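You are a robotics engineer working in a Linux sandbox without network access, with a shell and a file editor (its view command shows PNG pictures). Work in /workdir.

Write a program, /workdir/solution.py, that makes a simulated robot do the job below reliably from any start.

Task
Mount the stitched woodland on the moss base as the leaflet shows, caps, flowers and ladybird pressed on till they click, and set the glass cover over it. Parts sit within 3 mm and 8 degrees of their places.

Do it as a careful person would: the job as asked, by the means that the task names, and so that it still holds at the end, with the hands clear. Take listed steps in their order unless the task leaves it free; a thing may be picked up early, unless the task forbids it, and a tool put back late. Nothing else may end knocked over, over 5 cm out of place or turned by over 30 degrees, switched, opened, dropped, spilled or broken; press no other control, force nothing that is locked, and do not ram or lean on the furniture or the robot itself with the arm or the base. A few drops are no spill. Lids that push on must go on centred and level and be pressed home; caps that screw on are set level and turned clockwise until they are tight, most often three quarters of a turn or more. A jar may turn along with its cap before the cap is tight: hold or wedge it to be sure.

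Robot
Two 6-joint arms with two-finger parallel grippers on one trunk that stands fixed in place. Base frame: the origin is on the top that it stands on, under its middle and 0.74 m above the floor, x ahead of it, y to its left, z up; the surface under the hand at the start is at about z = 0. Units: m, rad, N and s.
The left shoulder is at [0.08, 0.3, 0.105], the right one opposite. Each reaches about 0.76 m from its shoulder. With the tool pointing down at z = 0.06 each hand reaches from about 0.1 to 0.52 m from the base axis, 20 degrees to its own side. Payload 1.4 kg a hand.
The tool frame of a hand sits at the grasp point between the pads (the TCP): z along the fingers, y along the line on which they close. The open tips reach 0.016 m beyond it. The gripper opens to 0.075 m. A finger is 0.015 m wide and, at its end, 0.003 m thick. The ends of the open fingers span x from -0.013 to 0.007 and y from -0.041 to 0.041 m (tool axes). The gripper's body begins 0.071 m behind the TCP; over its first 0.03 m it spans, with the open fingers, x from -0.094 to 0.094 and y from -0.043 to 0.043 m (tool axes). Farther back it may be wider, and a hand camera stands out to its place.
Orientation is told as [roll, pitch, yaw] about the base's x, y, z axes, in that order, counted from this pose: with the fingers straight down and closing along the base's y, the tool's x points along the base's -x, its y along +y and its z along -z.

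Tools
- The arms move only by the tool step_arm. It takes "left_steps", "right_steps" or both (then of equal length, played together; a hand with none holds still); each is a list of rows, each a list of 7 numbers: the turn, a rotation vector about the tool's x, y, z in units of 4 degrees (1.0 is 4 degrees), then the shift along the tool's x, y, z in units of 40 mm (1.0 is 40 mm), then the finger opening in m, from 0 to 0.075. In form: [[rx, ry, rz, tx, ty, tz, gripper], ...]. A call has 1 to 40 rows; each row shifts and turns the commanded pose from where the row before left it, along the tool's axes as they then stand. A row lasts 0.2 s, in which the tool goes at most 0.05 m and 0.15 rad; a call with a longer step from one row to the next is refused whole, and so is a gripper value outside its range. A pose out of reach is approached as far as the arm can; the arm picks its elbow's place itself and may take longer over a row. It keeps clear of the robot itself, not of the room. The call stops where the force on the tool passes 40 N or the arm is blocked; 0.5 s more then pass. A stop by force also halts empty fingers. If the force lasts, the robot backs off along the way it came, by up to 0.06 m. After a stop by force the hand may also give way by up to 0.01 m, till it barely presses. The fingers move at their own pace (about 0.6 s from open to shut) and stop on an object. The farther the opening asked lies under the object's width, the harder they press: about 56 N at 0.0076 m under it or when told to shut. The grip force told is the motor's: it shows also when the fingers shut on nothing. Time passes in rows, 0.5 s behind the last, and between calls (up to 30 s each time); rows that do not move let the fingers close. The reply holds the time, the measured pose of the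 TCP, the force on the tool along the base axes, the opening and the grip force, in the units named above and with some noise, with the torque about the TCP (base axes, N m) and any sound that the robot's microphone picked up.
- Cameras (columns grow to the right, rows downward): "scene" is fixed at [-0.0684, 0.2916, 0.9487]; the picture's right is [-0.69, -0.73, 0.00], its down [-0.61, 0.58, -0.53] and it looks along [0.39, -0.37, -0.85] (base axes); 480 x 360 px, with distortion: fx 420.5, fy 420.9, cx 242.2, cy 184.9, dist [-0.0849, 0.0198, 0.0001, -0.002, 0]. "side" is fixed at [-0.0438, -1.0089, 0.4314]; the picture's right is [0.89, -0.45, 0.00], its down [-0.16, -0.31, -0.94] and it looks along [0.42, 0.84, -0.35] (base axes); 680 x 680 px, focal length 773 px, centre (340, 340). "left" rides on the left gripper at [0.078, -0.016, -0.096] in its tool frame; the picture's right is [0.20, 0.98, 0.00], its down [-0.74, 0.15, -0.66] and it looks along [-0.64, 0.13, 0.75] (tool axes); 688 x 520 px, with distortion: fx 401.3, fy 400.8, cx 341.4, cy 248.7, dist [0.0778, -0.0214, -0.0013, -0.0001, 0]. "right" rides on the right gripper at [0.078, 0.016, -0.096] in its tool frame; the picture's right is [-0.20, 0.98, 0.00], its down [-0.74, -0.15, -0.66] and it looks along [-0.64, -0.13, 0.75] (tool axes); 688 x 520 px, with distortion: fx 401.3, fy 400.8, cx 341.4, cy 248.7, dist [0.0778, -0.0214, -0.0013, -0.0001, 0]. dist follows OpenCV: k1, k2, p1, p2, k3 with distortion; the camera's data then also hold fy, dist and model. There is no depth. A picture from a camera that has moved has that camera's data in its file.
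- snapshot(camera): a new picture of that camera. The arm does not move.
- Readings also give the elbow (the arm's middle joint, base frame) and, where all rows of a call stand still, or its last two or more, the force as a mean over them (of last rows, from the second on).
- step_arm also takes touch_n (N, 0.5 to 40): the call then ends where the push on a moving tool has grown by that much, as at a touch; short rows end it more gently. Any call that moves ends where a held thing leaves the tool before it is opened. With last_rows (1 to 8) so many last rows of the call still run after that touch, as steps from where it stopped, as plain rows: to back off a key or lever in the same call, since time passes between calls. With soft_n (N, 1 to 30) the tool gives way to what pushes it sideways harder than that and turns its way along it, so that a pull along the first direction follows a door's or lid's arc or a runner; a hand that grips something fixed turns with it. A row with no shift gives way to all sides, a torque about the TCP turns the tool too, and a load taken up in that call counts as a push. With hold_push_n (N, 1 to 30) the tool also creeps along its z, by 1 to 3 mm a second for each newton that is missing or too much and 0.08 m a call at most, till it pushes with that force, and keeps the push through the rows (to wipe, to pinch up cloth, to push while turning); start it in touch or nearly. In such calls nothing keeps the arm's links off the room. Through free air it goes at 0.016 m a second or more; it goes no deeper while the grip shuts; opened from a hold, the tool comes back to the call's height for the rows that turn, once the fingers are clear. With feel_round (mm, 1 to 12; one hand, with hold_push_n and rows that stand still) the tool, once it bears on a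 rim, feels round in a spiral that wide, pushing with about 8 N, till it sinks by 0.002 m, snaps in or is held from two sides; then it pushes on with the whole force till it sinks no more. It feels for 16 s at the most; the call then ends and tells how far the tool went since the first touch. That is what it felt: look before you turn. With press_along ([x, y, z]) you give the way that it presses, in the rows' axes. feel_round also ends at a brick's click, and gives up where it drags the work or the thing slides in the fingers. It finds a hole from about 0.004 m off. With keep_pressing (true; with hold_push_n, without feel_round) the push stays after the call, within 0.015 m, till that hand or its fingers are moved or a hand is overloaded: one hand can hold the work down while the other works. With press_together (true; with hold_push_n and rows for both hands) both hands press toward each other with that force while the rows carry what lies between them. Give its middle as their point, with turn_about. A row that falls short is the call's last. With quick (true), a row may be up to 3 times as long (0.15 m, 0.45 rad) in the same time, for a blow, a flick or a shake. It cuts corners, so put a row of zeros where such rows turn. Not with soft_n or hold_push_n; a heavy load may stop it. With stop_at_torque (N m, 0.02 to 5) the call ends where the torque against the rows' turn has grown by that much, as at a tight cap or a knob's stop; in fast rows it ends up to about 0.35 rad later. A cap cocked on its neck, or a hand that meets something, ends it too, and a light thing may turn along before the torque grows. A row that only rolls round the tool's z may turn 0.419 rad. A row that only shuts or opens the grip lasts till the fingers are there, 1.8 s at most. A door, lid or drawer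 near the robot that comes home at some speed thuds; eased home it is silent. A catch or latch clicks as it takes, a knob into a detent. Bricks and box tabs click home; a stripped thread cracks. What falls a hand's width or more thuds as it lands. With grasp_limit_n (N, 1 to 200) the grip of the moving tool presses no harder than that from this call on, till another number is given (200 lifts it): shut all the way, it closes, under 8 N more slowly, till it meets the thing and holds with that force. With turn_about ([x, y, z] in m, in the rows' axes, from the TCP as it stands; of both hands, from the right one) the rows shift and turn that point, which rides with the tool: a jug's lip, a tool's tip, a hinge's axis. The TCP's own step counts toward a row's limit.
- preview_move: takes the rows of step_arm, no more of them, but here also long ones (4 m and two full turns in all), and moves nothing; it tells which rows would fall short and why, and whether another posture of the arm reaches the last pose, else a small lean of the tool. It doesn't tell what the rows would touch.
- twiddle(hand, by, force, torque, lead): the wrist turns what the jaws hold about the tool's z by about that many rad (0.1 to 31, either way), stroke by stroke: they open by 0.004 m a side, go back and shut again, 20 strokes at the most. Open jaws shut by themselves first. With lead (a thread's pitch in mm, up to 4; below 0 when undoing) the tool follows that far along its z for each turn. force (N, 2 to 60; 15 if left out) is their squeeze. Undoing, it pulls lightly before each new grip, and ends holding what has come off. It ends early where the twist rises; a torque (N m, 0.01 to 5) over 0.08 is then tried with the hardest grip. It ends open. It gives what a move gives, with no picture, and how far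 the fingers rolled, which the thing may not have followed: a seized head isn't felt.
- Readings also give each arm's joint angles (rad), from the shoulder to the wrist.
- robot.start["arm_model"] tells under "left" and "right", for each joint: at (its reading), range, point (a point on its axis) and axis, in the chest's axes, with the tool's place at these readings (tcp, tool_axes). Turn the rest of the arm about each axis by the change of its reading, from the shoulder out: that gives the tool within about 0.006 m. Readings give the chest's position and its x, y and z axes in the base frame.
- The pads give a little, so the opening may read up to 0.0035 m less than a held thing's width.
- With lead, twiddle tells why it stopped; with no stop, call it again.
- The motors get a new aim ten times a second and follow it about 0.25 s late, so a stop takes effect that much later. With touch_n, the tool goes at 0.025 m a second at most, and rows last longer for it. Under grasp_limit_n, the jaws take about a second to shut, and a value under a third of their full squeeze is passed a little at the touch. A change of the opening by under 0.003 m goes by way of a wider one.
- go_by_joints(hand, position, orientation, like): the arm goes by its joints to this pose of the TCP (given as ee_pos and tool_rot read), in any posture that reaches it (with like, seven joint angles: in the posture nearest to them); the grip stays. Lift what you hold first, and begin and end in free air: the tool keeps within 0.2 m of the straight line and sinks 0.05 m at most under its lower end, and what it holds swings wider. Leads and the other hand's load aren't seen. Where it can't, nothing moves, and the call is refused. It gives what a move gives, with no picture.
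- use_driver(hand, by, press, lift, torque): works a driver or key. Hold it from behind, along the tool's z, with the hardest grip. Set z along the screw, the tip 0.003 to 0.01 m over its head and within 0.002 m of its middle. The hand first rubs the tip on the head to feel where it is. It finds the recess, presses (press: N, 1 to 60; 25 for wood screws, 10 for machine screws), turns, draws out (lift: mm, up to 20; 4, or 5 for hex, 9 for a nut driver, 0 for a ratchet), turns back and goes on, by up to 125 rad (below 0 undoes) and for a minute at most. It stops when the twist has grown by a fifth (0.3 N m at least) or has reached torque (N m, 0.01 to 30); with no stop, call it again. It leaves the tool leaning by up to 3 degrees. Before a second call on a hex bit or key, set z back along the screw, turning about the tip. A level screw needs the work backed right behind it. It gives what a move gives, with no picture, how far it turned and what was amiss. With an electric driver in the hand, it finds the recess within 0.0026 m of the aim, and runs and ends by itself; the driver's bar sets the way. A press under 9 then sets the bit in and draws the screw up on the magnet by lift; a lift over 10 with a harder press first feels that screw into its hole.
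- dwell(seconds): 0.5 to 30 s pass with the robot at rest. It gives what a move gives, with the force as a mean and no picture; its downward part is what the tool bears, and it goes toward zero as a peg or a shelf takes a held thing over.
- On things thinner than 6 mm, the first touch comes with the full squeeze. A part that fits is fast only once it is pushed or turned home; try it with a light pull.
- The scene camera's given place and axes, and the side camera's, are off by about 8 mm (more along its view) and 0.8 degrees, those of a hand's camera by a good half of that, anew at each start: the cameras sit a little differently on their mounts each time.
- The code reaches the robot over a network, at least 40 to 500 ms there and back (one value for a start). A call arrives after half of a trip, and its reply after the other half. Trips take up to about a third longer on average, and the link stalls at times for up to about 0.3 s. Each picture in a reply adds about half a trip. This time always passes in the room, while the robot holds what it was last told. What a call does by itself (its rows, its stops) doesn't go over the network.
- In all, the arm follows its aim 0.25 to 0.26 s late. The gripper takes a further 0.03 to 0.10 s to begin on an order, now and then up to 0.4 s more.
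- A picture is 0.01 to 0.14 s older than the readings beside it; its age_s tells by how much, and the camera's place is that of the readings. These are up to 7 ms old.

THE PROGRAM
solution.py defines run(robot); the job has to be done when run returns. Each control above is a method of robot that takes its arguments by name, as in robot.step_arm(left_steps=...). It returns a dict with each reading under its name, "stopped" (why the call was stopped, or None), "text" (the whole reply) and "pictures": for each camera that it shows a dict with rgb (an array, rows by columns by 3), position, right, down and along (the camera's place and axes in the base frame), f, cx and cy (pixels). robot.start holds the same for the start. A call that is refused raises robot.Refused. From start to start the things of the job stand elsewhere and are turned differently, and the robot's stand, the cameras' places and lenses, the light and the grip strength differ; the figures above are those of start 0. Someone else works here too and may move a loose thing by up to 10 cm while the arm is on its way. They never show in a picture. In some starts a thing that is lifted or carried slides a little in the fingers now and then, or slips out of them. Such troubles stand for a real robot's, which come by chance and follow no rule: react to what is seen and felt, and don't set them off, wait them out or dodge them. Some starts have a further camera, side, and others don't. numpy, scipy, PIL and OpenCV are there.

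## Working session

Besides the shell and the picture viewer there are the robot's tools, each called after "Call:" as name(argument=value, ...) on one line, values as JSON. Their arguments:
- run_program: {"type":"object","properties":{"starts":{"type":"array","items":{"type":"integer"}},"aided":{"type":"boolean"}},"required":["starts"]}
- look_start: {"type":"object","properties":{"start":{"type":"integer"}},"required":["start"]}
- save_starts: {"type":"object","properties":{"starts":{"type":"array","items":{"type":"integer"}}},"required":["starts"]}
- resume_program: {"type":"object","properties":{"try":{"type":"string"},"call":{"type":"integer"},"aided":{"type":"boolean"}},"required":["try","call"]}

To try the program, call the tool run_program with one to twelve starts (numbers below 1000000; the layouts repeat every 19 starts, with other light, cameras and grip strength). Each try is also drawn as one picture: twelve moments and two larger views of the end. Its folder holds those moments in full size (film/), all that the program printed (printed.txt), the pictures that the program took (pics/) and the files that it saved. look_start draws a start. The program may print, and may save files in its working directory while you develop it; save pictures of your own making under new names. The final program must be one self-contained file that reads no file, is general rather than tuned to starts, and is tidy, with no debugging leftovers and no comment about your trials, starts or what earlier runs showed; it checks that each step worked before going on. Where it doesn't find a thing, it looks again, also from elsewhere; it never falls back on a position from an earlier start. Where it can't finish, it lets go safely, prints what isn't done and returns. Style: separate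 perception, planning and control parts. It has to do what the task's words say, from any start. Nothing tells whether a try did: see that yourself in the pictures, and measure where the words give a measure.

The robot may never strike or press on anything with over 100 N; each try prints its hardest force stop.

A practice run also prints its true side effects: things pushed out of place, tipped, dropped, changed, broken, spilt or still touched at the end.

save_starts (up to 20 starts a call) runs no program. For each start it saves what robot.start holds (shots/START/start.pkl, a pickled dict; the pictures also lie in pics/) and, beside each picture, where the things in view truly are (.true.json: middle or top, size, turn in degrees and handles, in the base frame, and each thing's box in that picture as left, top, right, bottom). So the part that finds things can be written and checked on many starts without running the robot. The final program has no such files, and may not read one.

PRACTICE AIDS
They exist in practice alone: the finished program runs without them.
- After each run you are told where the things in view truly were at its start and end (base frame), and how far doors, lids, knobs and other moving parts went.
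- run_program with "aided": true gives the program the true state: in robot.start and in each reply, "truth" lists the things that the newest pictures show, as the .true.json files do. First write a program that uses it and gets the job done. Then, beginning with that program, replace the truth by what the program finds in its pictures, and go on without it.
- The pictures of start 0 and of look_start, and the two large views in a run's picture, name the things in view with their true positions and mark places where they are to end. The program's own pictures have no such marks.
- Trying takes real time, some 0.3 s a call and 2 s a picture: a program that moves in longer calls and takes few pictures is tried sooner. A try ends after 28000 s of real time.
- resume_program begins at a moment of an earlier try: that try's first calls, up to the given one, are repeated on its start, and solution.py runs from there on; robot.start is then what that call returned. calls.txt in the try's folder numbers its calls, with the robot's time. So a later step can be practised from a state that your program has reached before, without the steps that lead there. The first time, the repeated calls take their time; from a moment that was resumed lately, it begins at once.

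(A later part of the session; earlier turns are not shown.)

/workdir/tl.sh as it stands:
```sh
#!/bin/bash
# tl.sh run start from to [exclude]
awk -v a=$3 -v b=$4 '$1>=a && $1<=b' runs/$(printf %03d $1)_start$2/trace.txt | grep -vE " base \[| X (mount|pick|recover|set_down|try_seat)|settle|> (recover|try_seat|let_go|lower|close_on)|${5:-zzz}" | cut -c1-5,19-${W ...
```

```bash
cd /workdir && cat src/20_arm_model.py src/60_paths.py
```

```text
# =============================================================================================
# Models: the arms
# =============================================================================================

SIDES = {"left": 1, "right": -1}
UPPER_ARM, FOREARM, WRIST_LINK = 0.264, np.array([0.245, 0.0, 0.060]), 0.074
SHOULDER_OFFSET = 0.02
WRIST_TO_TOOL = turn_y(np.pi / 2) @ shift([0.044, 0.0, 0.1664])
TOOL_DOWN = turn_y(np.pi)
FULL_OPENING = 0.075
PADS = 0.010 * Z                     # where the fingers hold a part, in the tool's frame

# Joints, alike for both arms: swivel, shoulder, elbow, wrist pitch, wrist yaw, roll.
JOINT_LOW = np.array([-2.58, -1.535, 0.035, -1.535, -1.535, -2.059])
JOINT_HIGH = np.array([2.58, 2.059, 3.054, 1.535, 1.535, 2.059])

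PARKED, ASIDE = np.array([[0.8, -0.3, 1.35, 1.3, 0, 0], [1.5, 0, 1.2, 1.3, 0, 0]])   # left arm

CAMERA_MOUNT = {1: shift([0.0783, -0.01625, -0.09625]) @ turn([-0.5993, -0.4881, 1.3047]),
                -1: shift([0.0783, 0.01625, -0.09625]) @ turn([-0.5150, -0.6328, 1.6903])}


def swivel_point(side):
    return np.array([0.06, 0.3 * side, 0.105])


def mirrored(side, q):
    """A posture of the left arm, as the arm of the given side takes it."""
    return q * [side, 1, 1, 1, side, side]


def link_frames(side, q):
    """Frames of upper arm, forearm, wrist link and tool for joint angles q (may be a batch)."""
    q = np.moveaxis(np.asarray(q, float), -1, 0)
    upper = shift(swivel_point(side)) @ turn_z(q[0]) @ shift(X * SHOULDER_OFFSET) @ turn_y(q[1])
    fore = upper @ shift(Z * UPPER_ARM) @ turn_y(q[2] - np.pi / 2)
    wrist = fore @ shift(FOREARM) @ turn_y(q[3])
    tool = wrist @ shift(X * WRIST_LINK) @ turn_z(q[4]) @ turn_x(q[5]) @ WRIST_TO_TOOL
    return upper, fore, wrist, tool


def forward(side, q):
    return link_frames(side, q)[3]


def backward(side, tool):
    """Elbow-up joint angles for tool pose(s); NaN where the arm is too short."""
    flange = tool @ inverse(WRIST_TO_TOOL)
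    w = flange[..., :3, 3] - swivel_point(side)
    swivel = np.arctan2(w[..., 1], w[..., 0])
    local = turn_z(-swivel) @ flange
    yaw = np.arcsin(np.clip(local[..., 1, 0], -1, 1))
    pitch = np.arctan2(-local[..., 2, 0], local[..., 0, 0])
    rest = turn_z(-yaw) @ turn_y(-pitch) @ local
    roll = np.arctan2(rest[..., 2, 1], rest[..., 1, 1])
    out = np.hypot(w[..., 0], w[..., 1]) - SHOULDER_OFFSET - WRIST_LINK * np.cos(pitch)
    up = w[..., 2] + WRIST_LINK * np.sin(pitch)
    fore = norm(FOREARM)
    cosine = (out ** 2 + up ** 2 - UPPER_ARM ** 2 - fore ** 2) / (2 * UPPER_ARM * fore)
    bend = np.arccos(np.where(abs(cosine) < 1, cosine, np.nan))
    shoulder = np.arctan2(out, up) - np.arctan2(fore * np.sin(bend),
                                                UPPER_ARM + fore * np.cos(bend))
    elbow = bend + np.arctan2(FOREARM[2], FOREARM[0])
    return np.stack([swivel, shoulder, elbow, pitch - shoulder - elbow + np.pi / 2, yaw, roll], -1)


def gravity_torques(q):
    """Torque of the arm's own weight about each joint, in N m."""
    upper, fore, wrist, tool = link_frames(1, q)
    centre = apply(wrist, X * WRIST_LINK)
    weights = [(13.7, apply(upper, Z * UPPER_ARM / 2)), (9.8, apply(fore, FOREARM / 2)),
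               (4.6, apply(wrist, [0.0555, 0, 0.05])), (10.8, apply(tool, [-0.0376, 0, -0.1187]))]
    hinges = [(frame[..., :3, 3], frame[..., :3, 1]) for frame in (upper, fore, wrist)]
    hinges.append((centre, wrist[..., :3, 2]))
    torques = np.zeros(np.shape(q))
    for j, (point, axis) in enumerate(hinges):
        moment = sum(weight * (place - point) for weight, place in weights[j:])
        torques[..., j + 1] = axis[..., 1] * moment[..., 0] - axis[..., 0] * moment[..., 1]
    return torques


class Kinematics:
    """Where a hand and its camera truly are, given the motors' angles.

    The errors are joint offsets, sag under gravity, a shift and lean of the whole arm, and the
    camera's seat on its mount.  They are given in units of their expected spread.
    """

    USUAL = MM * np.r_[[0] * 6,  1.1, 2, 6, 13,  0, 0, -4,  0, -17.5,  0, 0, -1,  0, 0, 0]
    SPREAD = MM * np.r_[15, 10, 40, 35, 30, 45,  0.6, 4, 5, 5,  3, 3, 2,  3, 4,  4, 3, 4,  4, 4, 4]

    def __init__(self, side, errors=None):
        self.side = side
        self.errors = np.zeros(len(self.SPREAD)) if errors is None else errors
        e = self.USUAL + self.errors * self.SPREAD
        self.offsets = e[:6]
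        self.sag = np.r_[0, e[6:10], 0]
        self.stand = shift(e[10:13]) @ about(swivel_point(side), turn([e[13], e[14], 0]))
        self.mount = shift(e[15:18]) @ CAMERA_MOUNT[side] @ turn(e[18:21])

    def frames(self, q, torques=None):
        torques = gravity_torques(q) if torques is None else torques
        angles = q + self.offsets + self.sag * torques
        return [self.stand @ frame for frame in link_frames(self.side, angles)]

    def tool(self, q, torques=None):
        return self.frames(q, torques)[3]

    def motors(self, tool):
        """Motor angles that bring the tool to the pose(s); NaN where it is out of reach."""
        angles = backward(self.side, inverse(self.stand) @ tool) - self.offsets
        q = angles - self.sag * gravity_torques(angles)
        return angles - self.sag * gravity_torques(q)

    def jacobian(self, q, point):
        """How a point given in the tool's frame moves with each joint."""
        places = apply(self.tool(q + np.eye(7, 6) * 1e-5), point)
        return (places[:6] - places[6]).T / 1e-5


def joint_room(q):
    """How far the joints are from their ends and from singular postures; negative if beyond."""
    wrist = apply(link_frames(1, q)[2], X * WRIST_LINK) - swivel_point(1)
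    outward = wrist[..., 0] * np.cos(q[..., 0]) + wrist[..., 1] * np.sin(q[..., 0])
    room = np.minimum(q - JOINT_LOW, JOINT_HIGH - q).min(-1)
    return np.nan_to_num(np.minimum(room, np.minimum(q[..., 2] - 0.5, 4 * outward - 0.2)), nan=-1.0)


# The robot's bulk, as balls (x, y, z, radius).  A finger's y counts from its gripping face.
FINGER_BALLS = MM * np.array([
    [5, 1.6, 14.5, 1.7], [-2, 1.6, 14.5, 1.7], [4, 2.5, 7, 2.7], [-2, 2.5, 7, 2.7],
    [-8, 2.5, 7, 2.7], [3, 3.5, -2, 3.7], [-6, 3.5, -2, 3.7], [-15, 3.5, -2, 3.7],
    [2, 4.5, -13, 5], [-11, 4.5, -13, 5], [-24, 4.5, -13, 5], [0, 7, -26, 7.5], [-16, 7, -26, 7.5],
    [-33, 7, -26, 7.5], [-3, 11, -42, 11], [-24, 11, -42, 11], [-46, 11, -42, 11],
    [-4, 15, -60, 15], [-32, 15, -60, 15], [-60, 15, -54, 15], [-86, 15, -60, 15]])
PALM_BALLS = MM * np.array(
    [[x, y, -78, 18] for x in (-8, -44, -82) for y in (-33, -11, 11, 33)]
    + [[-44, 0, z, 35] for z in (-105, -135, -166, -195)]
    + [[x, 0, -119, 13] for x in (0, 20, 40, 60)])
LINK_BALLS = (np.array([[0, 0, z, 0.05] for z in np.linspace(0.12, UPPER_ARM, 4)]),
              np.array([[x, 0, FOREARM[2], 0.046] for x in np.linspace(0.03, FOREARM[0], 6)]),
              np.array([[0.03, 0, 0.035, 0.04], [0.065, 0, 0.075, 0.048], [0.07, 0, 0.1, 0.04]]))


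def finger_corners(opening):
    return np.array([[x, side * (opening / 2 + y), 16 * MM]
                     for x in (-3.5 * MM, 6.5 * MM) for y in (0, 3 * MM) for side in (1, -1)])


def hand_balls(side, opening):
    finger = FINGER_BALLS + [0, opening / 2, 0, 0]
    camera = [0.086, -0.016 * side, -0.107, 0.024]
    return np.vstack([finger, finger * [1, -1, 1, 1], PALM_BALLS, camera])


def placed(pose, balls):
    """Balls moved by a pose or by a batch of poses."""
    centres = apply(pose, balls[:, :3])
    return np.concatenate([centres, np.broadcast_to(balls[:, 3:], centres.shape[:-1] + (1,))], -1)


def ball_gaps(balls, others):
    """For each of the balls, its gap to the nearest of the others."""
    squares = (np.sum(balls[..., :3] ** 2, -1)[..., None] + np.sum(others[:, :3] ** 2, -1)
               - 2 * balls[..., :3] @ others[:, :3].T)
    return (np.sqrt(np.maximum(squares, 0)) - others[:, 3]).min(-1) - balls[..., 3]


def prism_distance(outside, above):
    """Distance to an upright solid, from how far points are outside its outline and over it."""
    return np.where((outside > 0) & (above > 0), np.hypot(outside, above),
                    np.maximum(outside, above))


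def stand_distance(points):
    """How far points are from the zone round its own stand that the robot keeps out of."""
    x, y, z = np.moveaxis(points, -1, 0)
    feet = prism_distance(np.hypot(x - 0.06, abs(y) - 0.3) - 0.05, z - 0.10)
    mast = np.hypot(x + 0.32 * np.maximum(z - 0.06, 0), y) - np.where(z < 0.08, 0.045, 0.035)
    plates = prism_distance(prism_distance(abs(x - 0.06) - 0.042, abs(abs(y) - 0.3) - 0.106),
                            z - 0.026)
    return np.minimum(feet, np.minimum(plates, mast) - 0.01)


def self_gap(side, q):
    """The gap between a hand and its own upper arm."""
    upper, _, _, tool = link_frames(side, q)
    balls = hand_balls(side, FULL_OPENING / 2)
    x, y, z = np.moveaxis(apply(inverse(upper) @ tool, balls[:, :3]), -1, 0)
    distance = np.sqrt(x ** 2 + y ** 2 + (z - np.clip(z, 0, UPPER_ARM)) ** 2)
    return (distance - 0.05 - balls[:, 3]).min(-1)


# =============================================================================================
# Planning: free space, paths and points of view
# =============================================================================================

JOINT_MARGIN = 0.05
TRAVEL_GAP = 0.02
JOINT_LEVERS = np.array([0.45, 0.45, 0.35, 0.26, 0.2, 0.14])


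class Trouble(Exception):
    """A step could not be planned, or did not turn out as planned."""


class NoWay(Trouble):
    """There is no free path."""


class Lost(Trouble):
    """A part is not where it was believed to be."""

    def __init__(self, message, part):
        super().__init__(message)
        self.part = part


class Slipped(Trouble):
    """A part does not lie in the hand as it was believed to."""


class BaseMoved(Trouble):
    """The base is not where it was believed to be."""


class Space:
    """The room that one hand, in the given state, has among everything else."""

    def __init__(self, scene, hand, ignore=(), other=None, berth=0.0):
        self.scene, self.hand = scene, hand
        other = other or scene.other(hand)
        balls, links = other.balls(other.q) + [0, 0, 0, berth], sum(map(len, LINK_BALLS))
        self.groups = [balls[:-links], balls[-links:] + [0, 0, 0, 0.025]]
        self.groups += [placed(part.pose, part.shape.balls) for part in scene.resting()
                        if part not in ignore]
        self.bounds = []
        for group in self.groups:
            middle = (group[:, :3].min(0) + group[:, :3].max(0)) / 2
            self.bounds.append((middle, np.max(norm(group[:, :3] - middle, axis=1) + group[:, 3])))

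    @classmethod
    def at_best(cls, scene, hand, ignore=()):
        """The room that the hand has once the other one has gone aside."""
        other = scene.other(hand)
        return cls(scene, hand, ignore, replace(other, q=mirrored(other.side, ASIDE), load=None))

    def gaps(self, balls, ground_slack=0.0):
        """For each ball, its gap to the nearest obstacle; exact up to a few centimetres."""
        flat = balls.reshape(-1, 4)
        raised = flat[:, :3] + Z * np.reshape(ground_slack, (-1, 1))
        gaps = np.minimum(self.scene.ground_distance(raised),
                          self.scene.stranger_distance(flat[:, :3])) - flat[:, 3]
        centres, reach = flat[:, :3].copy(), flat[:, 3] + 1.5 * TRAVEL_GAP
        squares = np.sum(centres ** 2, 1)
        for group, (middle, radius) in zip(self.groups, self.bounds):
            near = np.flatnonzero(squares - centres @ (2 * middle) + middle @ middle
                                  < (radius + reach) ** 2)
            for some in np.array_split(near, 1 + len(near) // 4000):
                gaps[some] = np.minimum(gaps[some], ball_gaps(flat[some], group))
        return gaps.reshape(balls.shape[:-1])

    def margins(self, postures):
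        """For each row of joint angles, the arm's least gap to anything and its least height.

        For a heavy load, to lean counts as to come close to something.
        """
        result = np.full((len(postures), 2), -1.0)
        valid = np.flatnonzero(joint_room(postures) > 0)
        for some in np.array_split(valid, 1 + len(valid) // 300):
            if len(some):
                balls = self.hand.balls(postures[some])
                gaps = np.minimum(self.gaps(balls).min(-1), self.hand.own_gap(postures[some], balls))
                if self.hand.bears_weight:
                    hanging = self.hand.kinematics.tool(postures[some]) @ self.hand.hold
                    gaps = np.minimum(gaps, 0.045 - 0.1 * angle_between(hanging[:, :3, 2], Z))
                result[some] = np.c_[gaps, (balls[..., 2] - balls[..., 3]).min(-1)]
        return result

    def clearance(self, postures):
        return self.margins(postures)[:, 0]

    def postures(self, tools):
        """Joint angles for the tool poses, NaN where they come too near the joints' ends."""
        q = self.hand.kinematics.motors(tools)
        return np.where((joint_room(q) > JOINT_MARGIN)[..., None], q, np.nan)

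    def levelled(self, postures):
        """The postures, changed so that the load hangs upright."""
        return self.postures(np.array([
            about(tool[:3, 3], turn_onto((tool @ self.hand.hold)[:3, 2], Z)) @ tool
            for tool in self.hand.kinematics.tool(postures)]))


def plan_path(space, goal, rng):
    """Corners of a path in joint space from where the hand is to the goal (a lazy roadmap).

    Away from its ends, the path keeps a gap to everything and runs above all loose parts.
    """
    ends = np.array([space.hand.q, goal])
    ends[0] = np.clip(ends[0], JOINT_LOW + 0.002, JOINT_HIGH - 0.002)
    end_margins = space.margins(ends) - 2 * MM

    def passable(a, b, strictness):
        way = np.linspace(a, b, 3 + int(abs(b - a) @ JOINT_LEVERS / 0.02))
        from_ends = norm((way[:, None] - ends) * JOINT_LEVERS, axis=-1)[..., None]
        needed = np.minimum(np.array([TRAVEL_GAP, 0.11]) * (0.4 + 0.6 * strictness),
                            (end_margins + from_ends * [0.2, 0.25] * strictness).min(1))
        return all(np.all(space.margins(way[k::3]) >= needed[k::3]) for k in (1, 2, 0))

    if passable(*ends, 1.0):
        return [goal]
    for count, spread, strictness in ((40, 0.3, 1.0), (100, 0.5, 0.5), (200, 0.6, 0.1)):
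        tools = space.hand.kinematics.tool(ends)
        backed = [shift(Z * up) @ tools @ shift(-Z * back)
                  for up, back in ((0.04, 0), (0.1, 0), (0, 0.03), (0, 0.06), (0, 0.1))]
        raised = [ends - [0, lift, bend, 0, 0, 0]
                  for lift, bend in ((0.15, 0), (0.35, 0), (0, 0.4), (0.3, 0.4))]
        between = ends[0] + (ends[1] - ends[0]) * np.clip(rng.uniform(-0.3, 1.3, (count, 1)), 0, 1)
        scattered = between + rng.normal([0, -0.7, -0.5, 0, 0, 0], 1, (count, 6)) * spread
        if space.hand.bears_weight:
            scattered = space.levelled(np.vstack([between, scattered]))
        nodes = np.vstack([space.postures(np.concatenate(backed)), *raised, scattered])
        nodes = nodes[joint_room(nodes) > JOINT_MARGIN]
        free = space.clearance(nodes) > min(TRAVEL_GAP, end_margins[:, 0].min() + 5 * MM)
        nodes = np.vstack([ends, nodes[free]])
        lengths = norm((nodes[:, None] - nodes) * JOINT_LEVERS, axis=-1) + 0.05
        checked = set()
        for _ in range(2 * count):
            before = dijkstra(lengths, indices=0, return_predecessors=True)[1]
            if before[1] < 0:
                break
            route = [1]
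            while route[0] != 0:
                route.insert(0, before[route[0]])
            for edge in zip(route, route[1:]):
                if edge not in checked and not passable(*nodes[list(edge)], strictness):
                    lengths[edge] = lengths[edge[::-1]] = np.inf
                    break
                checked.add(edge)
            else:
                return list(nodes[route[1:]])
    raise NoWay(f"no free way for the {space.hand.name} hand")


def hidden_share(eyes, targets, balls):
    """For each eye, the share of the target points that the balls hide from it."""
    hidden = np.zeros((len(targets), len(eyes)), bool)
    for row, target in zip(hidden, targets):
        lines, offsets = eyes - target, balls[:, :3] - target
        along = np.clip(unit(lines) @ offsets.T, 0, norm(lines, axis=1)[:, None])
        squares = np.sum(offsets ** 2, 1) - 2 * along * (unit(lines) @ offsets.T) + along ** 2
        row[:] = np.any(squares < (balls[:, 3] + 1.5 * MM) ** 2, 1)
    return hidden.mean(0)


def next_place(scene, views, hints, tried, near):
    """Where to look next for a part: at a hint, or else where the table has been seen least."""
    def tries(points):
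        return np.exp(-(cdist(points, np.reshape(tried, (-1, 3))) / 0.06) ** 2).sum(1)

    if hints and tries(np.array(hints)).min() < 1.5:
        return hints[tries(np.array(hints)).argmin()]
    cells = table_cells()[::2, ::2].reshape(-1, 3)
    cells = cells[is_within_reach(cells) & (scene.clutter_distance(cells + 0.05 * Z) > 0.01)]
    seen = sum(view.material_at(view.project(cells)) != ROBOT for view in views) + 2 * tries(cells)
    near, spread = (scene.base[:3, 3], 0.4) if near is None else (near, 0.12)
    return cells[np.argmin(seen + norm(cells - near, axis=1) / spread)]


def plan_looks(space, targets, liking, rng, distances, ignore=(), count=8000):
    """Postures from which the camera sees the target points, best first.

    liking rates the vectors from the targets to the camera; higher is better.  The parts to
    ignore are those that are looked at.
    """
    hand, middle = space.hand, np.mean(targets, 0)
    around = (turn_z(rng.uniform(-np.pi, np.pi, count))
              @ turn_y(np.pi / 2 + np.arcsin(rng.uniform(0.05, 1, count)))
              @ shift(-Z * rng.uniform(*distances, (count, 1)))
              @ turn_z(rng.uniform(-np.pi, np.pi, count)))
    # The camera aims past the targets, which then show above the finger tips.
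    cameras = shift(middle) @ around @ turn_x(-rng.uniform(0.15, 0.35, count))
    postures = space.postures(cameras @ inverse(hand.kinematics.mount))
    valid = ~np.isnan(postures[:, 0])
    eyes, postures = cameras[valid, :3, 3], postures[valid]
    score = liking(eyes - middle) - 0.3 * norm((postures - hand.q) * JOINT_LEVERS, axis=1)
    other = space.scene.other(hand)
    screens = Space(space.scene, hand, ignore, replace(other, load=None)).groups
    score -= 3 * hidden_share(eyes, targets, np.vstack(screens))
    for some in np.array_split(np.argsort(-score), 1 + len(score) // 40):
        yield from postures[some][space.clearance(postures[some]) > TRAVEL_GAP]
```

```bash
cd /workdir && W=230 ./tl.sh 19 30 225 243 "look" | cut -c1-200; echo; W=330 ./tl.sh 19 35 815 827 "look" | sed 's/right joints allow.*\]//' ; echo;  W=170 ./tl.sh 19 31 478 488 "travel"; grep -c "leant" runs/019*/trace.txt runs/018*/trace.txt | grep -v ":0"
```

```text
 226 glide miss [0.7 -1.2 -1.8] F[2.9 -2.1 2.4] w15.2 
 228 measure_load 0.05/0.00 hold [0.2 0. 0.3] r[0. 0. 0.] T tilt 50
 228 plan short stalk cost 6.5 right 13/30/-60 
 228 > mount ('right', 'short stalk')
 229 travel left [0.8 -0.3 1.35 1.3 0. 0. ] miss [2.3 -0.1 -1.2]
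 230 travel right [1.2 0.98 0.85 0.23 0.09 -0.02] miss [2.3 -0.1 3. ]
 231 glance_at_base off [0.5 -1.6 28.3] 
 231 measure_load 0.27/0.27 hold [-2.2 1.5 0.1] r[-0. 45.3 0.6] off [-11.5 -18.4 39.8] T [2.3 0.6 39.5] tilt 3
 232 glide miss [-1.2 -2.8 75.5] F[-4. -11.6 11.6] w15.2 off [1.5 2.6 91.7]
 233 NOMATCH
 233 glance_at_base off [1.2 2.8 91.3] 
 233 measure_load 0.16/0.27 hold [-2.2 1.5 0.1] r[-0. 45.3 0.6] off [1.2 2.8 91.3] T [-16.6 -36.3 105.5] tilt 53
 234 glide miss [-0.8 -2.9 75.5] F[-4.7 -12.4 11.1] w15.2 off [1.8 2.3 91.8]
 235 NOMATCH
 235 glance_at_base off [1.4 2.6 91.5] T [-17.8 -37. 106.5] tilt 54
 235 measure_load 0.17/0.27 hold [-2.2 1.5 0.1] r[-0. 45.3 0.6] off [1.4 2.6 91.5] T [-17.8 -37. 106.5] tilt 54
 236 glide miss [-1.8 -2.7 75.6] F[-3.4 -11.5 10.7] w15.2 off [0.9 2.8 91.9]
 237 NOMATCH
 237 glance_at_base off [0.6 2.9 91.7] T [-18.1 -37.9 106.5] tilt 54
 237 measure_load 0.15/0.27 hold [-2.2 1.5 0.1] r[-0. 45.3 0.6] off [0.6 2.9 91.7] T [-18.1 -37.9 106.5] tilt 54
 238 glide miss [-2.7 -3. 75.5] F[-3.9 -10. 10.7] w15.2 off [0. 2.7 91.8]

 815 glide miss [1. -0.1 -0.7] F[-2.2 -2.2 -1.9] w46.2 
 815 seated True blue flower 0.70 [0. -0. -0.] r[0. 0. 0.] 
 816 glance_at_base 
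 816 > check_seated 
 816 seated True blue flower 0.81 [-0.1 0.1 0.9] r[-0.5 -0.1 -0. ] 
 816 plan red cap cost 9.5 right 52/7/10 pick 
 816 > pick ('right', 'red cap', '[151.8 -316.6 -1.2] r[0.7 -0.5 31.9]')
 818 travel right [-1.21 -0.86 2.15 1.47 0.12 0.75] miss [0.7 -0.4 0.7]
 819 confirm cover 0.74 [-1.4 -0.4 -0.1] r[0.3 -0.4 0.8]
 821 !! step_arm None right hand out of reach, approached as far as the arm can: row 36 (row 36: the arm would meet the robot's body; short by 0.011 m and 0.035 rad) |  | stops so far: 2, the hardest at 40 N
 821 PRINT Setback: the right hand fell short of its aim.
 821 plan red cap cost 10.3 right 52/7/20 pick 
 821 > pick ('right', 'red cap', '[151.8 -316.6 -1.2] r[0.7 -0.5 31.9]')
 823 travel right [-1.33 -0.85 2.15 1.43 0.19 1.32] miss [0. -2.6 -0.9]
 824 confirm cover 0.77 [0. -0.3 0.4] r[-0.1 -0. 1.8]
 827 !! step_arm None right hand out of reach, approached as far as the arm can: row 39 (row 39: the arm would meet the robot's body; short by 0.01 m and 0.052 rad) |  | stops so far: 2, the hardest at 40 N
 827 PRINT Setback: the right hand fell short of its aim.
 827 plan red cap cost 12.6 right 52/7/10 pick 
 827 > pick ('right', 'red cap', '[151.8 -316.6 -1.2] r[0.7 -0.5 31.9]')

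 478 press 23 F[-1.8 1.1 23.9] w11.5 off [1.9 -0.4 -2.2] 
 478 = True
 479 relax off [-0.5 -0.9 2.7]
 481 glide miss [0.9 -1.9 -0.3] F[0.1 -0.8 -2.7] w31.4 
 481 seated True medium stalk 0.82 [-0. -0. -0.] r[0. 0. 0.] T [-0.2 -0.4 0.5] tilt 0
 482 look left #136
 482 glance_at_base 
 482 > check_seated 
 482 seated True medium stalk 0.93 [-0.2 0.2 -0.1] r[-0.3 -0.5 -0. ] T [-0.2 -0.4 0.5] tilt 0
 482 plan tall stalk cost 1.3 left 13/55/-20 pick 
 482 > pick ('left', 'tall stalk', '[412.2 592. 5.5] r[0.1 0.2 -5.3]')
 484 look left #137
 484 confirm tall stalk 0.31 [-0. 0. -0.] r[0. 0. 0.]
 484 PRINT Setback: the tall stalk is not where it was.
 484 > seek ['tall stalk']
 486 look left #138
 488 look left #139
runs/019_start30/trace.txt:3
```

```bash
cd /workdir && cat src/35_scene.py; grep -h "out of reach" runs/019_start35/trace.txt | sed 's/.*can: //;s/|.*//' ; grep -h "plan red cap" runs/019_start35/trace.txt | cut -c30-70 | tr '\n' ';'; grep -h "meet the robot" runs/01[4-9]*/trace.txt | wc -l;  grep -c "meet the robot" runs/01[4-9]*/trace.txt | grep -v ":0"; grep -h -A8 "plan red cap.*pick" runs/01[4-8]_start16/trace.txt | cut -c1-150 | head -20
```

```text
# =============================================================================================
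# Models: the scene as it is believed to be
# =============================================================================================

# The raster on which things that are not of the kit are mapped.
CLUTTER_CORNER, CLUTTER_PITCH, CLUTTER_CELLS = np.array([-0.2, -1.1, 0.0]), 0.01, (115, 220, 45)


@dataclass(eq=False)
class Hand:
    """The state of one arm."""
    name: str
    kinematics: Kinematics
    q: np.ndarray = None
    opening: float = FULL_OPENING
    load: Part = None
    hold: np.ndarray = None          # the load's pose in the tool's frame
    grip: object = None              # the Grip in which it took the load
    certainty: float = 0.0           # how well the pictures agreed with the hold
    balance: np.ndarray = None       # the colour gains of its camera

    @property
    def side(self):
        return SIDES[self.name]

    @property
    def tool(self):
        return self.kinematics.tool(self.q)

    @property
    def bears_weight(self):
        return self.load is not None and self.load.shape.weight > 0

    def balls(self, q):
        """The bulk of hand, load and arm at the joint angles q (may be a batch)."""
        *links, tool = self.kinematics.frames(q)
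        balls = [placed(tool, hand_balls(self.side, self.opening))]
        if self.load is not None:
            balls.append(placed(tool @ self.hold, self.load.shape.balls))
        return np.concatenate(balls + list(map(placed, links, LINK_BALLS)), -2)

    def own_gap(self, q, balls):
        """The gap to its own upper arm and to the stand, which the robot itself watches over."""
        return np.minimum(self_gap(self.side, q),
                          (stand_distance(balls[..., :3]) - balls[..., 3]).min(-1))


class Scene:
    def __init__(self):
        self.hands = {name: Hand(name, Kinematics(side)) for name, side in SIDES.items()}
        self.parts = make_kit()
        self.base = None
        self.holder = None
        self.clutter = None
        self.sought = list(self.parts)

    def other(self, hand):
        return self.hands["left" if hand.name == "right" else "right"]

    def part(self, name):
        return next(part for part in self.parts if part.name == name)

    def bearer(self, part):
        """The part onto which this one is pressed, if any."""
        return self.part(part.seat) if isinstance(part.seat, str) else None

    def seat(self, part):
        """The pose in which the part is to end."""
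        bearer = self.bearer(part)
        if bearer:
            return bearer.pose @ shift(Z * bearer.shape.pieces[-1][1][:, 2].min())
        if part.seat is None:
            return self.base @ shift(Z * (PLINTH_HEIGHT - BASE_HEIGHT))
        return self.base @ shift(SOCKETS[part.seat] - Z * PEG_LENGTH)

    def has_seat(self, part):
        """Whether what the part goes on is ready for it."""
        return self.bearer(part) is None or self.bearer(part).mounted

    def is_seated(self, part):
        if part.pose is None or not self.has_seat(part):
            return False
        if part.shape.snaps_on:
            return part.clicked and norm((part.pose - self.seat(part))[:3, 3]) < 7 * MM
        seat = part.shape.nearest_alike(self.seat(part), part.pose)
        play = 2.5 * MM * (part.shape.kind == "cover")     # between its rim and the moss
        x, y, z = apply(part.pose - seat, part.shape.middle)
        return (norm([x, y, max(z, -z / 4)]) < 3 * MM + play
                and norm(turn_vector(inverse(seat) @ part.pose)) < 8 * DEG)

    def is_engaged(self, part):
        """Whether the part is at least some way in its socket, on its stud or over the woodland."""
        if not self.has_seat(part):
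            return False
        pose = inverse(self.seat(part)) @ part.pose
        if part.shape.kind == "cover":
            return norm(pose[:2, 3]) < 0.04 and pose[2, 3] < 0.12
        return (norm(pose[:2, 3]) < 9 * MM and pose[2, 2] > 0.94
                and -0.016 < pose[2, 3] < 0.75 * part.shape.entry)

    def move_base(self, pose):
        """Moves the base with all that is mounted on it."""
        for part in self.parts:
            if part.mounted:
                part.pose = pose @ inverse(self.base) @ part.pose
        self.base = pose

    def exposed(self, shape, pose):
        """What shows of a shape at the pose: its foot may be sunk in the base or the holder."""
        return shape.without_foot if self.ground_distance(apply(pose, 5 * MM * Z)) < 0 else shape

    def loads(self):
        return [hand.load for hand in self.hands.values()]

    def resting(self):
        """The parts whose place is known and that no hand holds."""
        return [part for part in self.parts if part.pose is not None and part not in self.loads()]

    def is_taken(self, part, pose):
        """Whether the part at the pose would lie deep in another whose place is known."""
        balls = placed(pose, part.shape.balls)
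        return any(ball_gaps(balls, placed(other.pose, other.shape.balls)).min()
                   < (-0.03 if "cover" in (part.name, other.name) else -8 * MM)
                   for other in self.resting()
                   if other is not self.bearer(part) and not (other.mounted and part.seat is None))

    def set_clutter(self, heights):
        levels = np.arange(CLUTTER_CELLS[2]) * CLUTTER_PITCH
        free = levels >= heights[..., None]
        self.clutter = ((distance_transform_edt(free) - 0.5) * CLUTTER_PITCH).astype(np.float32)

    def outside_holder(self, points):
        local = abs(apply(inverse(self.holder), points)[..., :2]) - HOLDER_SIZE / 2
        return prism_distance(local[..., 0], local[..., 1])

    def table_room(self, points):
        """How far points on the table are from the base and the holder."""
        room = norm(points[..., :2] - self.base[:2, 3], axis=-1) - BASE_RADIUS
        return room if self.holder is None else np.minimum(room, self.outside_holder(points))

    def ground_distance(self, points):
        """How far points are from the table, the base and the holder."""
        gap = z = points[..., 2]
        if self.base is not None:
            radius = norm(points[..., :2] - self.base[:2, 3], axis=-1)
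            gap = np.minimum(gap, prism_distance(radius - MOSS_RADIUS, z - BASE_HEIGHT))
            gap = np.minimum(gap, prism_distance(radius - BASE_RADIUS, z - PLINTH_HEIGHT))
        if self.holder is not None:
            gap = np.minimum(gap, prism_distance(self.outside_holder(points), z - HOLDER_HEIGHT))
        return gap

    def stranger_distance(self, points):
        """How far points are from the clutter and from where sought parts may be."""
        gap = self.clutter_distance(points)
        unseen = [part.shape.height for part in self.sought if part.pose is None]
        if unseen:
            x, y, z = np.moveaxis(points, -1, 0)
            off_feet = np.hypot(x - 0.06, abs(y) - 0.3)
            gap = np.minimum(gap, z - np.minimum(max(unseen) + 0.01, off_feet + 0.03))
        return gap

    def clutter_distance(self, points):
        cells = np.rint((points - CLUTTER_CORNER) / CLUTTER_PITCH).astype(int)
        index = np.ravel_multi_index(np.moveaxis(cells, -1, 0), CLUTTER_CELLS, mode="clip")
        return self.clutter.ravel()[index]


row 6 (row 6: the arm would meet the robot's body; short by 0.006 m and 0.017 rad) 
row 36 (row 36: the arm would meet the robot's body; short by 0.011 m and 0.035 rad) 
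row 39 (row 39: the arm would meet the robot's body; short by 0.01 m and 0.052 rad) 
row 36 (row 36: the arm would meet the robot's body; short by 0.011 m and 0.035 rad) 
row 22 (row 22: the arm would meet the robot's body; short by 0.01 m and 0.035 rad) 
row 28 (row 28: the arm would meet the robot's body; short by 0.012 m and 0.052 rad) 
row 1 (row 1: the arm would meet the robot's body; short by 0.009 m and 0.035 rad) 
row 2 (row 2: the arm would meet the robot's body; short by 0.013 m and 0.035 rad) 
row 29 (row 29: the arm would meet the robot's body; short by 0.009 m and 0.052 rad) 
row 27 (row 27: the arm would meet the robot's body; short by 0.004 m and 0.017 rad) 
row 29 (row 29: the arm would meet the robot's body; short by 0.009 m and 0.052 rad) 
row 33 (row 33: the arm would meet the robot's body; short by 0.01 m and 0.035 rad) 
row 2 (row 2: the arm would meet the robot's body; short by 0.01 m and 0.035 rad) 
ap cost 9.5 right 52/7/10 pick ;ap cost 10.3 right 52/7/20 pick ;ap cost 12.6 right 52/7/10 pick ;ap cost 13.6 right 52/7/10 pick ;ap cost 15.1 right 52/7/20 pick ;ap cost 14.9 right 52/7/20 pick ;ap cost 18.8 right 52/7/10 pick ;ap cost 18.8 right 52/7/20 pick ;ap cost 19.3 right 52/7/20 pick ;ap cost 19.9 right 52/7/20 pick ;ap cost 22.7 right 52/7/10 pick ;ap cost 25.8 right 52/7/10 pick ;22
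runs/016_start1/trace.txt:2
runs/016_start14/trace.txt:1
runs/016_start3/trace.txt:3
runs/016_start5/trace.txt:2
runs/016_start7/trace.txt:1
runs/019_start35/trace.txt:13
```

```bash
cd /workdir && cat src/62_grips.py
```

```text
# =============================================================================================
# Planning: grips, and how a part gets from where it lies to its seat
# =============================================================================================

GRIP_PITCHES = DEG * np.r_[-160, -140, -125, -110:111:10, 125, 140, 160, 180]
HANDOVER_COST, SET_DOWN_COST = 4.0, 3.0
PUSH_LIFT = 0.04 * Z


@dataclass(eq=False)
class Grip:
    """A way of holding a shape."""
    pose: np.ndarray                 # the tool's pose in the shape's frame
    width: float
    retreat: np.ndarray              # the tool's step back to where the fingers are clear
    cost: float = 0.0                # how poorly it holds
    mounting_cost: float = 0.0       # how poorly it serves to put the part in its seat


@dataclass(eq=False)
class Reach:
    """How a hand takes or leaves a part in some grip at some place."""
    cost: float = np.inf
    tool: np.ndarray = None
    opening: float = FULL_OPENING
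    shortfall: float = 0.0           # how much less deeply than the grip says the fingers go


def grip_places(shape):
    """Where the pads may close on a shape: x, z, turn about z, width (mm, degrees), two costs."""
    top = shape.height / MM
    return {
        "acorn": [(0, 21.5, 0, 19.4, 0, 0), (0, 2, 0, 8, 0.3, np.inf)],
        "stalk": [(0, z, 0, 13.3, 0.01 * abs(z - 45), 0) for z in np.arange(top - 14, 30, -16)]
                 + [(0, 15, 0, 17, 0.5, 1), (0, 2, 0, 8, 0.5, np.inf)],
        "stem": [(0, z, 0, 9.8, 0, 0) for z in {28, top - 25}]
                + [(0, top - 14, 0, 13.2, 0.5, 0), (0, 2, 0, 8, 0.5, np.inf)],
        "fern": [(0, z, 0, 5.6, 0.004 * z, 0.01 * z) for z in (38, 50, top - 18)]
                + [(0, z, 90, 20, 0, 0) for z in (14.5, 17.5)]
                + [(0, 18, 0, 12, 0, 0), (0, 2, 0, 5, 0.3, np.inf), (0, 2, 90, 14, 0.8, np.inf),
                   (0, 37, 90, 29, 2, np.inf)],
        "snail": [(-2.5, 27, a, 13.4, 0, 0) for a in (0, 180)]
                 + [(0, 1.5, a, 14 if a % 180 else 5, 0.3, np.inf) for a in (0, 90, 180, 270)]
                 + [(-2.2, 28, a, 19, 1.0, 1.0) for a in (90, 270)],
        "cap": [(0, 7, 0, 2 * shape.corners[:, 0].max() / MM, 0, 0)],
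        "flower": [(0, 11, 0, 28.6, 0, 0), (0, 2, 0, 22, 1.5, 1.0)],
        "ladybird": [(0, 7, 0, 18, 0, 0)],
        "cover": [(0, 168, 0, 27, 0, 0)],
    }[shape.kind]


def sight_cost(tool, best_slant):
    """How poorly the camera of a tool, posed in a shape's frame, sees the shape's foot."""
    camera = tool @ CAMERA_MOUNT[1]
    slant = np.arctan2(np.cross(tool[:3, 1], -Z) @ camera[:3, 3], camera[2, 3])
    _, down, along = inverse(camera)[:3, 3]
    return min(((slant - best_slant) / (22 * DEG)) ** 2, 5) + 20 * (down < -0.5 * along)


@lru_cache(maxsize=None)
def grips_of(shape):
    """The grips in which the pads close on the intended place and nothing else is in the way."""
    grips = []
    slant = DEG * (28 if shape.height > 0.04 else 18)
    depth = MM * (9 if shape.has_peg else 11 if shape.snaps_on else 5)
    for (x, z, spin, width, *costs), pitch in itertools.product(grip_places(shape), GRIP_PITCHES):
        pose = (shift(MM * np.array([x, 0, z])) @ turn_z(spin * DEG) @ turn_y(pitch) @ TOOL_DOWN
                @ shift(-Z * depth))
        across, side, along = apply(inverse(pose), shape.skin).T
        between = (along < 0.0175) & (across < 0.0088) & (across > along - 0.0225)
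        body = hand_balls(0, width * MM + 2 * MM)
        if np.all(abs(side[between]) < (width / 2 + 1) * MM) \
                and shape.gaps(placed(pose, body[body[:, 2] < -0.03])).min() > 0:
            extent = along[abs(across) < 0.013].min() - MM
            grips.append(Grip(pose, width * MM, shift(-Z * min(0.026 - extent, 0.06)), costs[0],
                              costs[1] + (shape.kind != "cover") * sight_cost(pose, slant)))
    return grips


def mishap_costs(part, tools):
    """How closely the tool poses repeat those at which the part gave trouble."""
    return sum(2 * np.exp(-(norm(tools[:, :3, 3] - tool[:3, 3], axis=1) / 0.1) ** 2
                          - (norm(tools[:, :3, :3] - tool[:3, :3], axis=(1, 2)) / 0.5) ** 2)
               for pair in part.mishaps for tool in pair)


def grip_variants(shape, grips, is_loose):
    """For each grip, the tool poses in the shape's frame that lead to it; and how askew these are.

    A loose part turns to suit the fingers as they close.
    """
    spins = shape.spins(is_loose)
    leans = DEG * np.array([0, -10, 10, -20, 20] if is_loose and shape.has_peg else [0])
    tools = (spins[:, None] @ np.array([grip.pose for grip in grips])[:, None, None]
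             @ about(PADS, turn_x(leans)))
    askew = 4 * abs(spins[:, 1, :1]) * (not shape.is_round) + 7 * abs(leans)
    return tools.reshape(len(grips), -1, 4, 4), askew.ravel()


def cramp_costs(space, postures, width, ground_slack, leeway):
    """How cramped the hand, opened round that width, is on each row of postures."""
    balls = replace(space.hand, load=None, opening=width + 7 * MM).balls(postures)
    doubt = 0.04 * (norm(balls[..., :3] - balls[..., :1, :3], axis=-1) - width).clip(0)
    heights = balls[..., 2] - balls[..., 3]
    lowest = heights < heights.min(-1, keepdims=True) + 0.01
    gaps = (space.gaps(balls, ground_slack * lowest) - doubt).min((1, 2)) + leeway
    folded = np.maximum(1 - space.hand.own_gap(postures, balls).min(1) / 0.02, 0)
    costs = 4 * MM / np.maximum(gaps, MM) + 4 * folded ** 2
    return np.where((gaps > MM) & (folded < 1.7), costs, np.inf), gaps


def plan_reaches(scene, hand, part, pose, grips, ignore=()):
    """For each grip, the best way of taking or leaving the part at the pose."""
    shape, space = part.shape, Space.at_best(scene, hand, [part, *ignore])
    foot = scene.ground_distance(apply(pose, shape.corners)).min()
    tools, askew = grip_variants(shape, grips, pose is part.pose and abs(foot) < 8 * MM)
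    foot = foot if abs(foot) < 8 * MM else 0
    leeway = 3 * MM * (hand.load is part)            # a hold is never quite the planned one
    most_back = (5.6 if shape.has_peg else 3.6) * MM + leeway

    reaches = []
    for grip, some in zip(grips, pose @ tools):
        # Finger tips that would meet the ground take the part less deeply.
        heights = scene.ground_distance(apply(some, finger_corners(grip.width + 8 * MM)))
        backs = np.maximum(foot - heights.min(1), 0) / np.maximum(-some[:, 2, 2], 0.1)
        some = some @ shift(-Z * backs[:, None])
        costs = (grip.cost + askew + 0.8 * angle_between(some[:, :3, 2], -Z) ** 2
                 + 2 * (backs / most_back) ** 2 + mishap_costs(part, some))
        order = np.argsort(costs)
        order = order[(backs[order] < most_back) & (some[order, 2, 2] < 0.1)]
        best = Reach()
        for batch in np.split(order, range(24, len(order), 24)):
            if not len(batch) or costs[batch[0]] > best.cost:
                break
            stages = [some[batch] @ shift(share * grip.retreat[:3, 3]) for share in (0, 0.5, 1)]
            postures = space.postures(np.stack(stages + [shift(shape.lift) @ some[batch]], 1))
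            room = joint_room(postures).min(1)
            batch, postures, room = batch[room > 0], postures[room > 0], room[room > 0]
            cramps, gaps = cramp_costs(space, postures, grip.width, 4 * MM - foot, leeway)
            haul = 3 * hand.bears_weight * norm((postures[:, 0] - hand.q) * JOINT_LEVERS, axis=1)
            for k, total, gap in zip(batch, costs[batch] + cramps + haul + 0.08 / room, gaps):
                if total < best.cost:
                    best = Reach(total, some[k], grip.width + 6 * MM + min(gap, 0.012), backs[k])
        reaches.append(best)
    return reaches


def costs_of(reaches):
    return np.array([reach.cost for reach in reaches])


@lru_cache(maxsize=None)
def pairing_costs(shape, side, grip):
    """For one hand's grip, how awkward each grip and spin of the other hand is at the same time."""
    grips, spins = grips_of(shape), shape.spins()
    first = placed(grip.pose, hand_balls(side, grip.width + 6 * MM))
    costs = np.full((len(grips), len(spins)), np.inf)
    for k, second in enumerate(grips):
        tools = spins @ second.pose
        apart = tools[:, :3, 2] @ grip.pose[:3, 2] < 0.2
        if shape.is_round:
            apart[1::2] = False
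        if apart.any():
            balls = np.vstack([hand_balls(-side, second.width)[:2 * len(FINGER_BALLS)],
                               hand_balls(-side, second.width + 0.016)])
            doubt = 0.2 * np.maximum(-balls[:, 2] - 0.01, 0)
            gap = np.maximum((ball_gaps(placed(tools[apart], balls), first) - doubt).min(1), 1e-6)
            costs[k, apart] = np.where(gap > 3 * MM, second.cost + 0.01 / gap, np.inf)
    return costs


def plan_meeting(scene, giver, offset, rng):
    """A posture of the giver, in mid-air, at which the other tool can be at the offset from its own."""
    taker = replace(scene.other(giver), opening=FULL_OPENING)
    count = 6000
    tools = (shift(rng.uniform([0.2, -0.15, 0.14], [0.5, 0.15, 0.38], (count, 3)))
             @ turn_z(rng.uniform(-np.pi, np.pi, count)) @ turn_y(np.arccos(rng.uniform(-1, 1, count)))
             @ turn_z(rng.uniform(-np.pi, np.pi, count)))[:, None]
    spaces = Space.at_best(scene, giver), Space.at_best(scene, taker)
    stages = shift([0 * Z, -0.045 * Z])
    giving, taking = spaces[0].postures(tools @ stages), spaces[1].postures(tools @ offset @ stages)
    room = np.minimum(joint_room(giving), joint_room(taking)).min(1)
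    for k in np.argsort(-room)[:60]:
        if room[k] > 0.1 and spaces[0].clearance(giving[k]).min() > TRAVEL_GAP \
                and spaces[1].clearance(taking[k]).min() > TRAVEL_GAP:
            return giving[k, 0]
    return None


def rate_spots(scene, part, spots, hands):
    """For resting poses on the table, how unhandy they are for the hands, and their free room."""
    places, balls = apply(spots, part.shape.middle), placed(spots, part.shape.balls)
    room = np.min([Space.at_best(scene, hands[0], [part]).gaps(balls, 1.0),
                   scene.table_room(balls[..., :3].reshape(-1, 3)).reshape(len(spots), -1)
                   - balls[..., 3], stand_distance(balls[..., :3]) / 2 - balls[..., 3]], (0, 2))
    costs = np.max([abs(norm((places - swivel_point(hand.side))[:, :2], axis=1) - 0.3)
                    for hand in hands], 0)
    return costs - 5 * np.minimum(room, 0.035), room


def free_spots(scene, part, rest, hands, rng, shun=None):
    """Resting poses on the table, clear of other things and handy for the hands, best first."""
    count = 800
    spots = (shift(rng.uniform([0.12, -0.7, 0], [0.55, 0.7, 0], (count, 3)))
             @ turn_z(rng.uniform(-np.pi, np.pi, count)) @ rest)
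    costs, room = rate_spots(scene, part, spots, hands)
    if shun is not None:
        costs -= 3 * np.minimum(norm(apply(spots, part.shape.middle) - shun, axis=1),
                                0.12 + part.shape.height)
    order = np.argsort(costs)
    return spots[order[room[order] > 0.012]]


@dataclass
class Push:
    """How the tips of the fingers slide a part over the table."""
    hand: Hand
    opening: float
    start: np.ndarray                # the tool's poses
    end: np.ndarray
    spot: np.ndarray                 # where the part should come to lie


def pushing_attitudes(outward, is_open, count, rng):
    """Random attitudes of a tool that pushes along x, given the heading away from its arm.

    Open fingers steer a part between them; shut ones may lean any way, and so reach farther.
    """
    if is_open:
        return (turn_z(np.pi * rng.integers(2, size=count)) @ turn_y(rng.uniform(-0.8, 0.8, count))
                @ turn_x(rng.uniform(-0.1, 0.1, count)) @ TOOL_DOWN)
    return (turn_z(rng.normal(outward, 0.5)) @ turn_y(rng.uniform(-1.25, 0.5, count))
            @ turn_z(rng.uniform(-2, 2, count)) @ TOOL_DOWN)


def plan_pushes(scene, hand, part, is_open, rng):
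    """Pushes that bring the part to a handier place, best first."""
    count = 3000
    frames = shift(part.middle * [1, 1, 0]) @ turn_z(rng.uniform(-np.pi, np.pi, count))
    steps = frames[:, :3, 0] * rng.uniform(0.02, 0.1, (count, 1))
    ahead, aside, _ = np.moveaxis(apply(inverse(frames) @ part.pose, part.shape.skin[::7]), -1, 0)
    openings = np.clip(np.ptp(aside, axis=1) / 2 * is_open, 8 * MM, 0.03)
    rears = np.min(ahead * (abs(aside) < openings[:, None] / 2), 1, keepdims=True)
    openings *= is_open
    x, y, _ = -apply(inverse(frames), swivel_point(hand.side)).T
    touches = (frames @ shift(X * rears + 3 * MM * Z)
               @ pushing_attitudes(np.arctan2(y, x), is_open, count, rng) @ shift(-16 * MM * Z))
    starts = shift(-unit(steps) * rng.uniform(0.01, 0.04, (count, 1))) @ touches
    ends, spots = shift(steps) @ touches, shift(steps) @ part.pose
    before, during = Space.at_best(scene, hand), Space.at_best(scene, hand, [part])
    postures = before.postures(np.stack([shift(PUSH_LIFT) @ starts, starts, touches, ends], 1))
    valid = np.flatnonzero(joint_room(postures).min(1) > 0)
    costs, room = rate_spots(scene, part, np.array([part.pose, *spots[valid]]), [hand])
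    for cost, k in sorted(zip(costs[1:], valid)):
        cramps = [cramp_costs(space, some[None], openings[k] - 7 * MM, 6 * MM, 0)[0]
                  for space, some in ((before, postures[k, :2]), (during, postures[k, 2:]))]
        way = np.linspace(part.pose, spots[k], 6)
        if cost < costs[0] + 0.02 and np.max(cramps) < np.inf \
                and rate_spots(scene, part, way, [hand])[1].min() >= min(room[0], 5 * MM):
            yield Push(hand, openings[k], starts[k], ends[k], spots[k])


def plan_release(scene, hand, rng):
    """Where a hand that cannot bring its load to rest leaves it with the shortest way to fall."""
    count, shape, space = 2000, hand.load.shape, Space.at_best(scene, hand)
    opening = hand.opening + 0.012
    tools = (shift(rng.uniform([0.15, -0.6, 0], [0.5, 0.6, 0], (count, 3)))
             @ turn_z(rng.uniform(-np.pi, np.pi, count)) @ turn_y(rng.uniform(0, 1.2, count))
             @ turn_z(rng.uniform(-np.pi, np.pi, count)) @ TOOL_DOWN)
    corners = np.vstack([apply(hand.hold, shape.corners), finger_corners(opening)])
    tools = shift(-Z * apply(tools, corners)[..., 2:].min(1)) @ tools
    middles = apply(tools @ hand.hold, shape.middle)
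    postures = space.postures(np.stack([tools, tools @ hand.grip.retreat,
                                        shift(shape.lift) @ tools], 1))
    for k in np.argsort(middles[:, 2] - np.minimum(scene.table_room(middles), shape.height)):
        if not np.isnan(postures[k]).any():
            balls = hand.balls(postures[k])
            if min(space.gaps(balls, 0.03).min(), *hand.own_gap(postures[k], balls)) > TRAVEL_GAP:
                return Reach(0.0, tools[k], opening)
    raise NoWay(f"no place to put the {hand.load.name} down")


@dataclass
class Route:
    """The first stage of a part's way: who takes it how, and what is done with it then."""
    cost: float = np.inf
    hand: Hand = None
    grip: Grip = None
    pick: Reach = None
    spot: np.ndarray = None          # where it is set down, if so
    takers: list = None              # the grips in which the other hand may take it over, if so


class RoutePlanner:
    """Finds the cheapest way to bring a part from where it is, held or not, to its seat."""

    def __init__(self, scene, part, rng, ignore=()):
        self.scene, self.part, self.rng, self.ignore = scene, part, rng, ignore
        self.grips, self.best = grips_of(part.shape), Route()
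        self.mounting = lru_cache(self.mounting)

    def costs(self, hand, pose, grips):
        return costs_of(plan_reaches(self.scene, hand, self.part, pose, grips, self.ignore))

    def mounting(self, hand, grip=None):
        grips = [grip] if grip else self.grips
        return (self.costs(hand, self.scene.seat(self.part), grips)
                + [grip.mounting_cost for grip in grips])

    def offer(self, route, cost, **details):
        if route.cost + cost < self.best.cost:
            self.best = replace(route, cost=route.cost + cost, **details)

    def beginnings(self):
        """The ways in which a hand has, or can get, hold of the part, cheapest first."""
        part, routes = self.part, []
        for hand in self.scene.hands.values():
            if hand.load is part:
                return [Route(0.0, hand, replace(hand.grip, pose=inverse(hand.hold), cost=0.0))]
        for hand in self.scene.hands.values():
            picks = plan_reaches(self.scene, hand, part, part.pose, self.grips, self.ignore)
            routes += [Route(pick.cost + self.rng.uniform(0, 0.5 * part.failures), hand, grip, pick)
                       for grip, pick in zip(self.grips, picks) if pick.cost < np.inf]
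        return sorted(routes, key=lambda route: route.cost)

    def plan(self):
        routes = self.beginnings()
        for route in routes:
            self.offer(route, self.mounting(route.hand)[self.grips.index(route.grip)] if route.pick
                       else self.mounting(route.hand, route.grip)[0])
        distinct = {(route.hand, route.grip.width, apply(route.grip.pose, PADS)[2].round(3),
                     round(route.grip.pose[2, 0])): route for route in routes[::-1]}
        for route in sorted(distinct.values(), key=lambda route: route.cost)[:8]:
            self.try_set_down(route)
            self.try_handover(route)
        return self.best

    def try_set_down(self, route):
        """Offers to stand the part on the table, to be taken anew by either hand."""
        shape = self.part.shape
        detour = SET_DOWN_COST + 60 * shape.height * shape.has_peg
        if shape.has_peg and shape.height > 0.05:
            return
        for hand in self.scene.hands.values():
            if route.cost + detour < self.best.cost - 1 > self.mounting(hand).min() + detour:
                for spot in free_spots(self.scene, self.part, np.eye(4), [route.hand, hand],
                                       self.rng)[:3 if shape.is_round else 8]:
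                    down = self.costs(route.hand, spot, [route.grip])[0]
                    if down < np.inf:
                        onward = self.costs(hand, spot, self.grips) + self.mounting(hand)
                        self.offer(route, detour + down / 2 + onward.min(), spot=spot)

    def try_handover(self, route):
        """Offers to pass the part to the other hand, which mounts it or passes it back."""
        shape, hand, other = self.part.shape, route.hand, self.scene.other(route.hand)
        if shape.kind == "cover" or route.cost + HANDOVER_COST + 1 > self.best.cost:
            return
        taking = pairing_costs(shape, hand.side, route.grip)
        onward = self.mounting(other).copy()
        if (taking.min(1) + onward).min() > HANDOVER_COST + 2:
            for k in np.flatnonzero(taking.min(1) < np.inf):
                back = pairing_costs(shape, other.side, self.grips[k]).min(1) + self.mounting(hand)
                onward[k] = min(onward[k], HANDOVER_COST + back.min())
        totals = HANDOVER_COST + taking + onward[:, None]
        order = [np.unravel_index(k, totals.shape) for k in np.argsort(totals, None)[:12]]
        self.offer(route, totals.min(), takers=[
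            replace(self.grips[k], pose=shape.spins()[spin] @ self.grips[k].pose)
            for k, spin in order if totals[k, spin] < np.inf])

    def plan_aside(self, shun):
        """The cheapest way to put the part, resting as it does, down well away from a point."""
        part = self.part
        rest = min(part.shape.rests, key=lambda rest: abs(rest[2, 2] - part.pose[2, 2])
                   + 0.1 * abs(rest[2, 1] - part.pose[2, 1]))
        for route in self.beginnings()[:4]:
            for spot in free_spots(self.scene, part, rest, [route.hand], self.rng, shun)[:4]:
                self.offer(route, self.costs(route.hand, spot, [route.grip])[0], spot=spot)
        return self.best

    def plan_push(self):
        """The push after which the part is easiest to pick up; None if it cannot be pushed."""
        for is_open in (True, False):
            pushes = [push for hand in self.scene.hands.values() for push in itertools.islice(
                plan_pushes(self.scene, hand, self.part, is_open, self.rng), 0, 18, 3)]
            if pushes:
                return min(pushes,
                           key=lambda push: self.costs(push.hand, push.spot, self.grips).min())
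        return None
```

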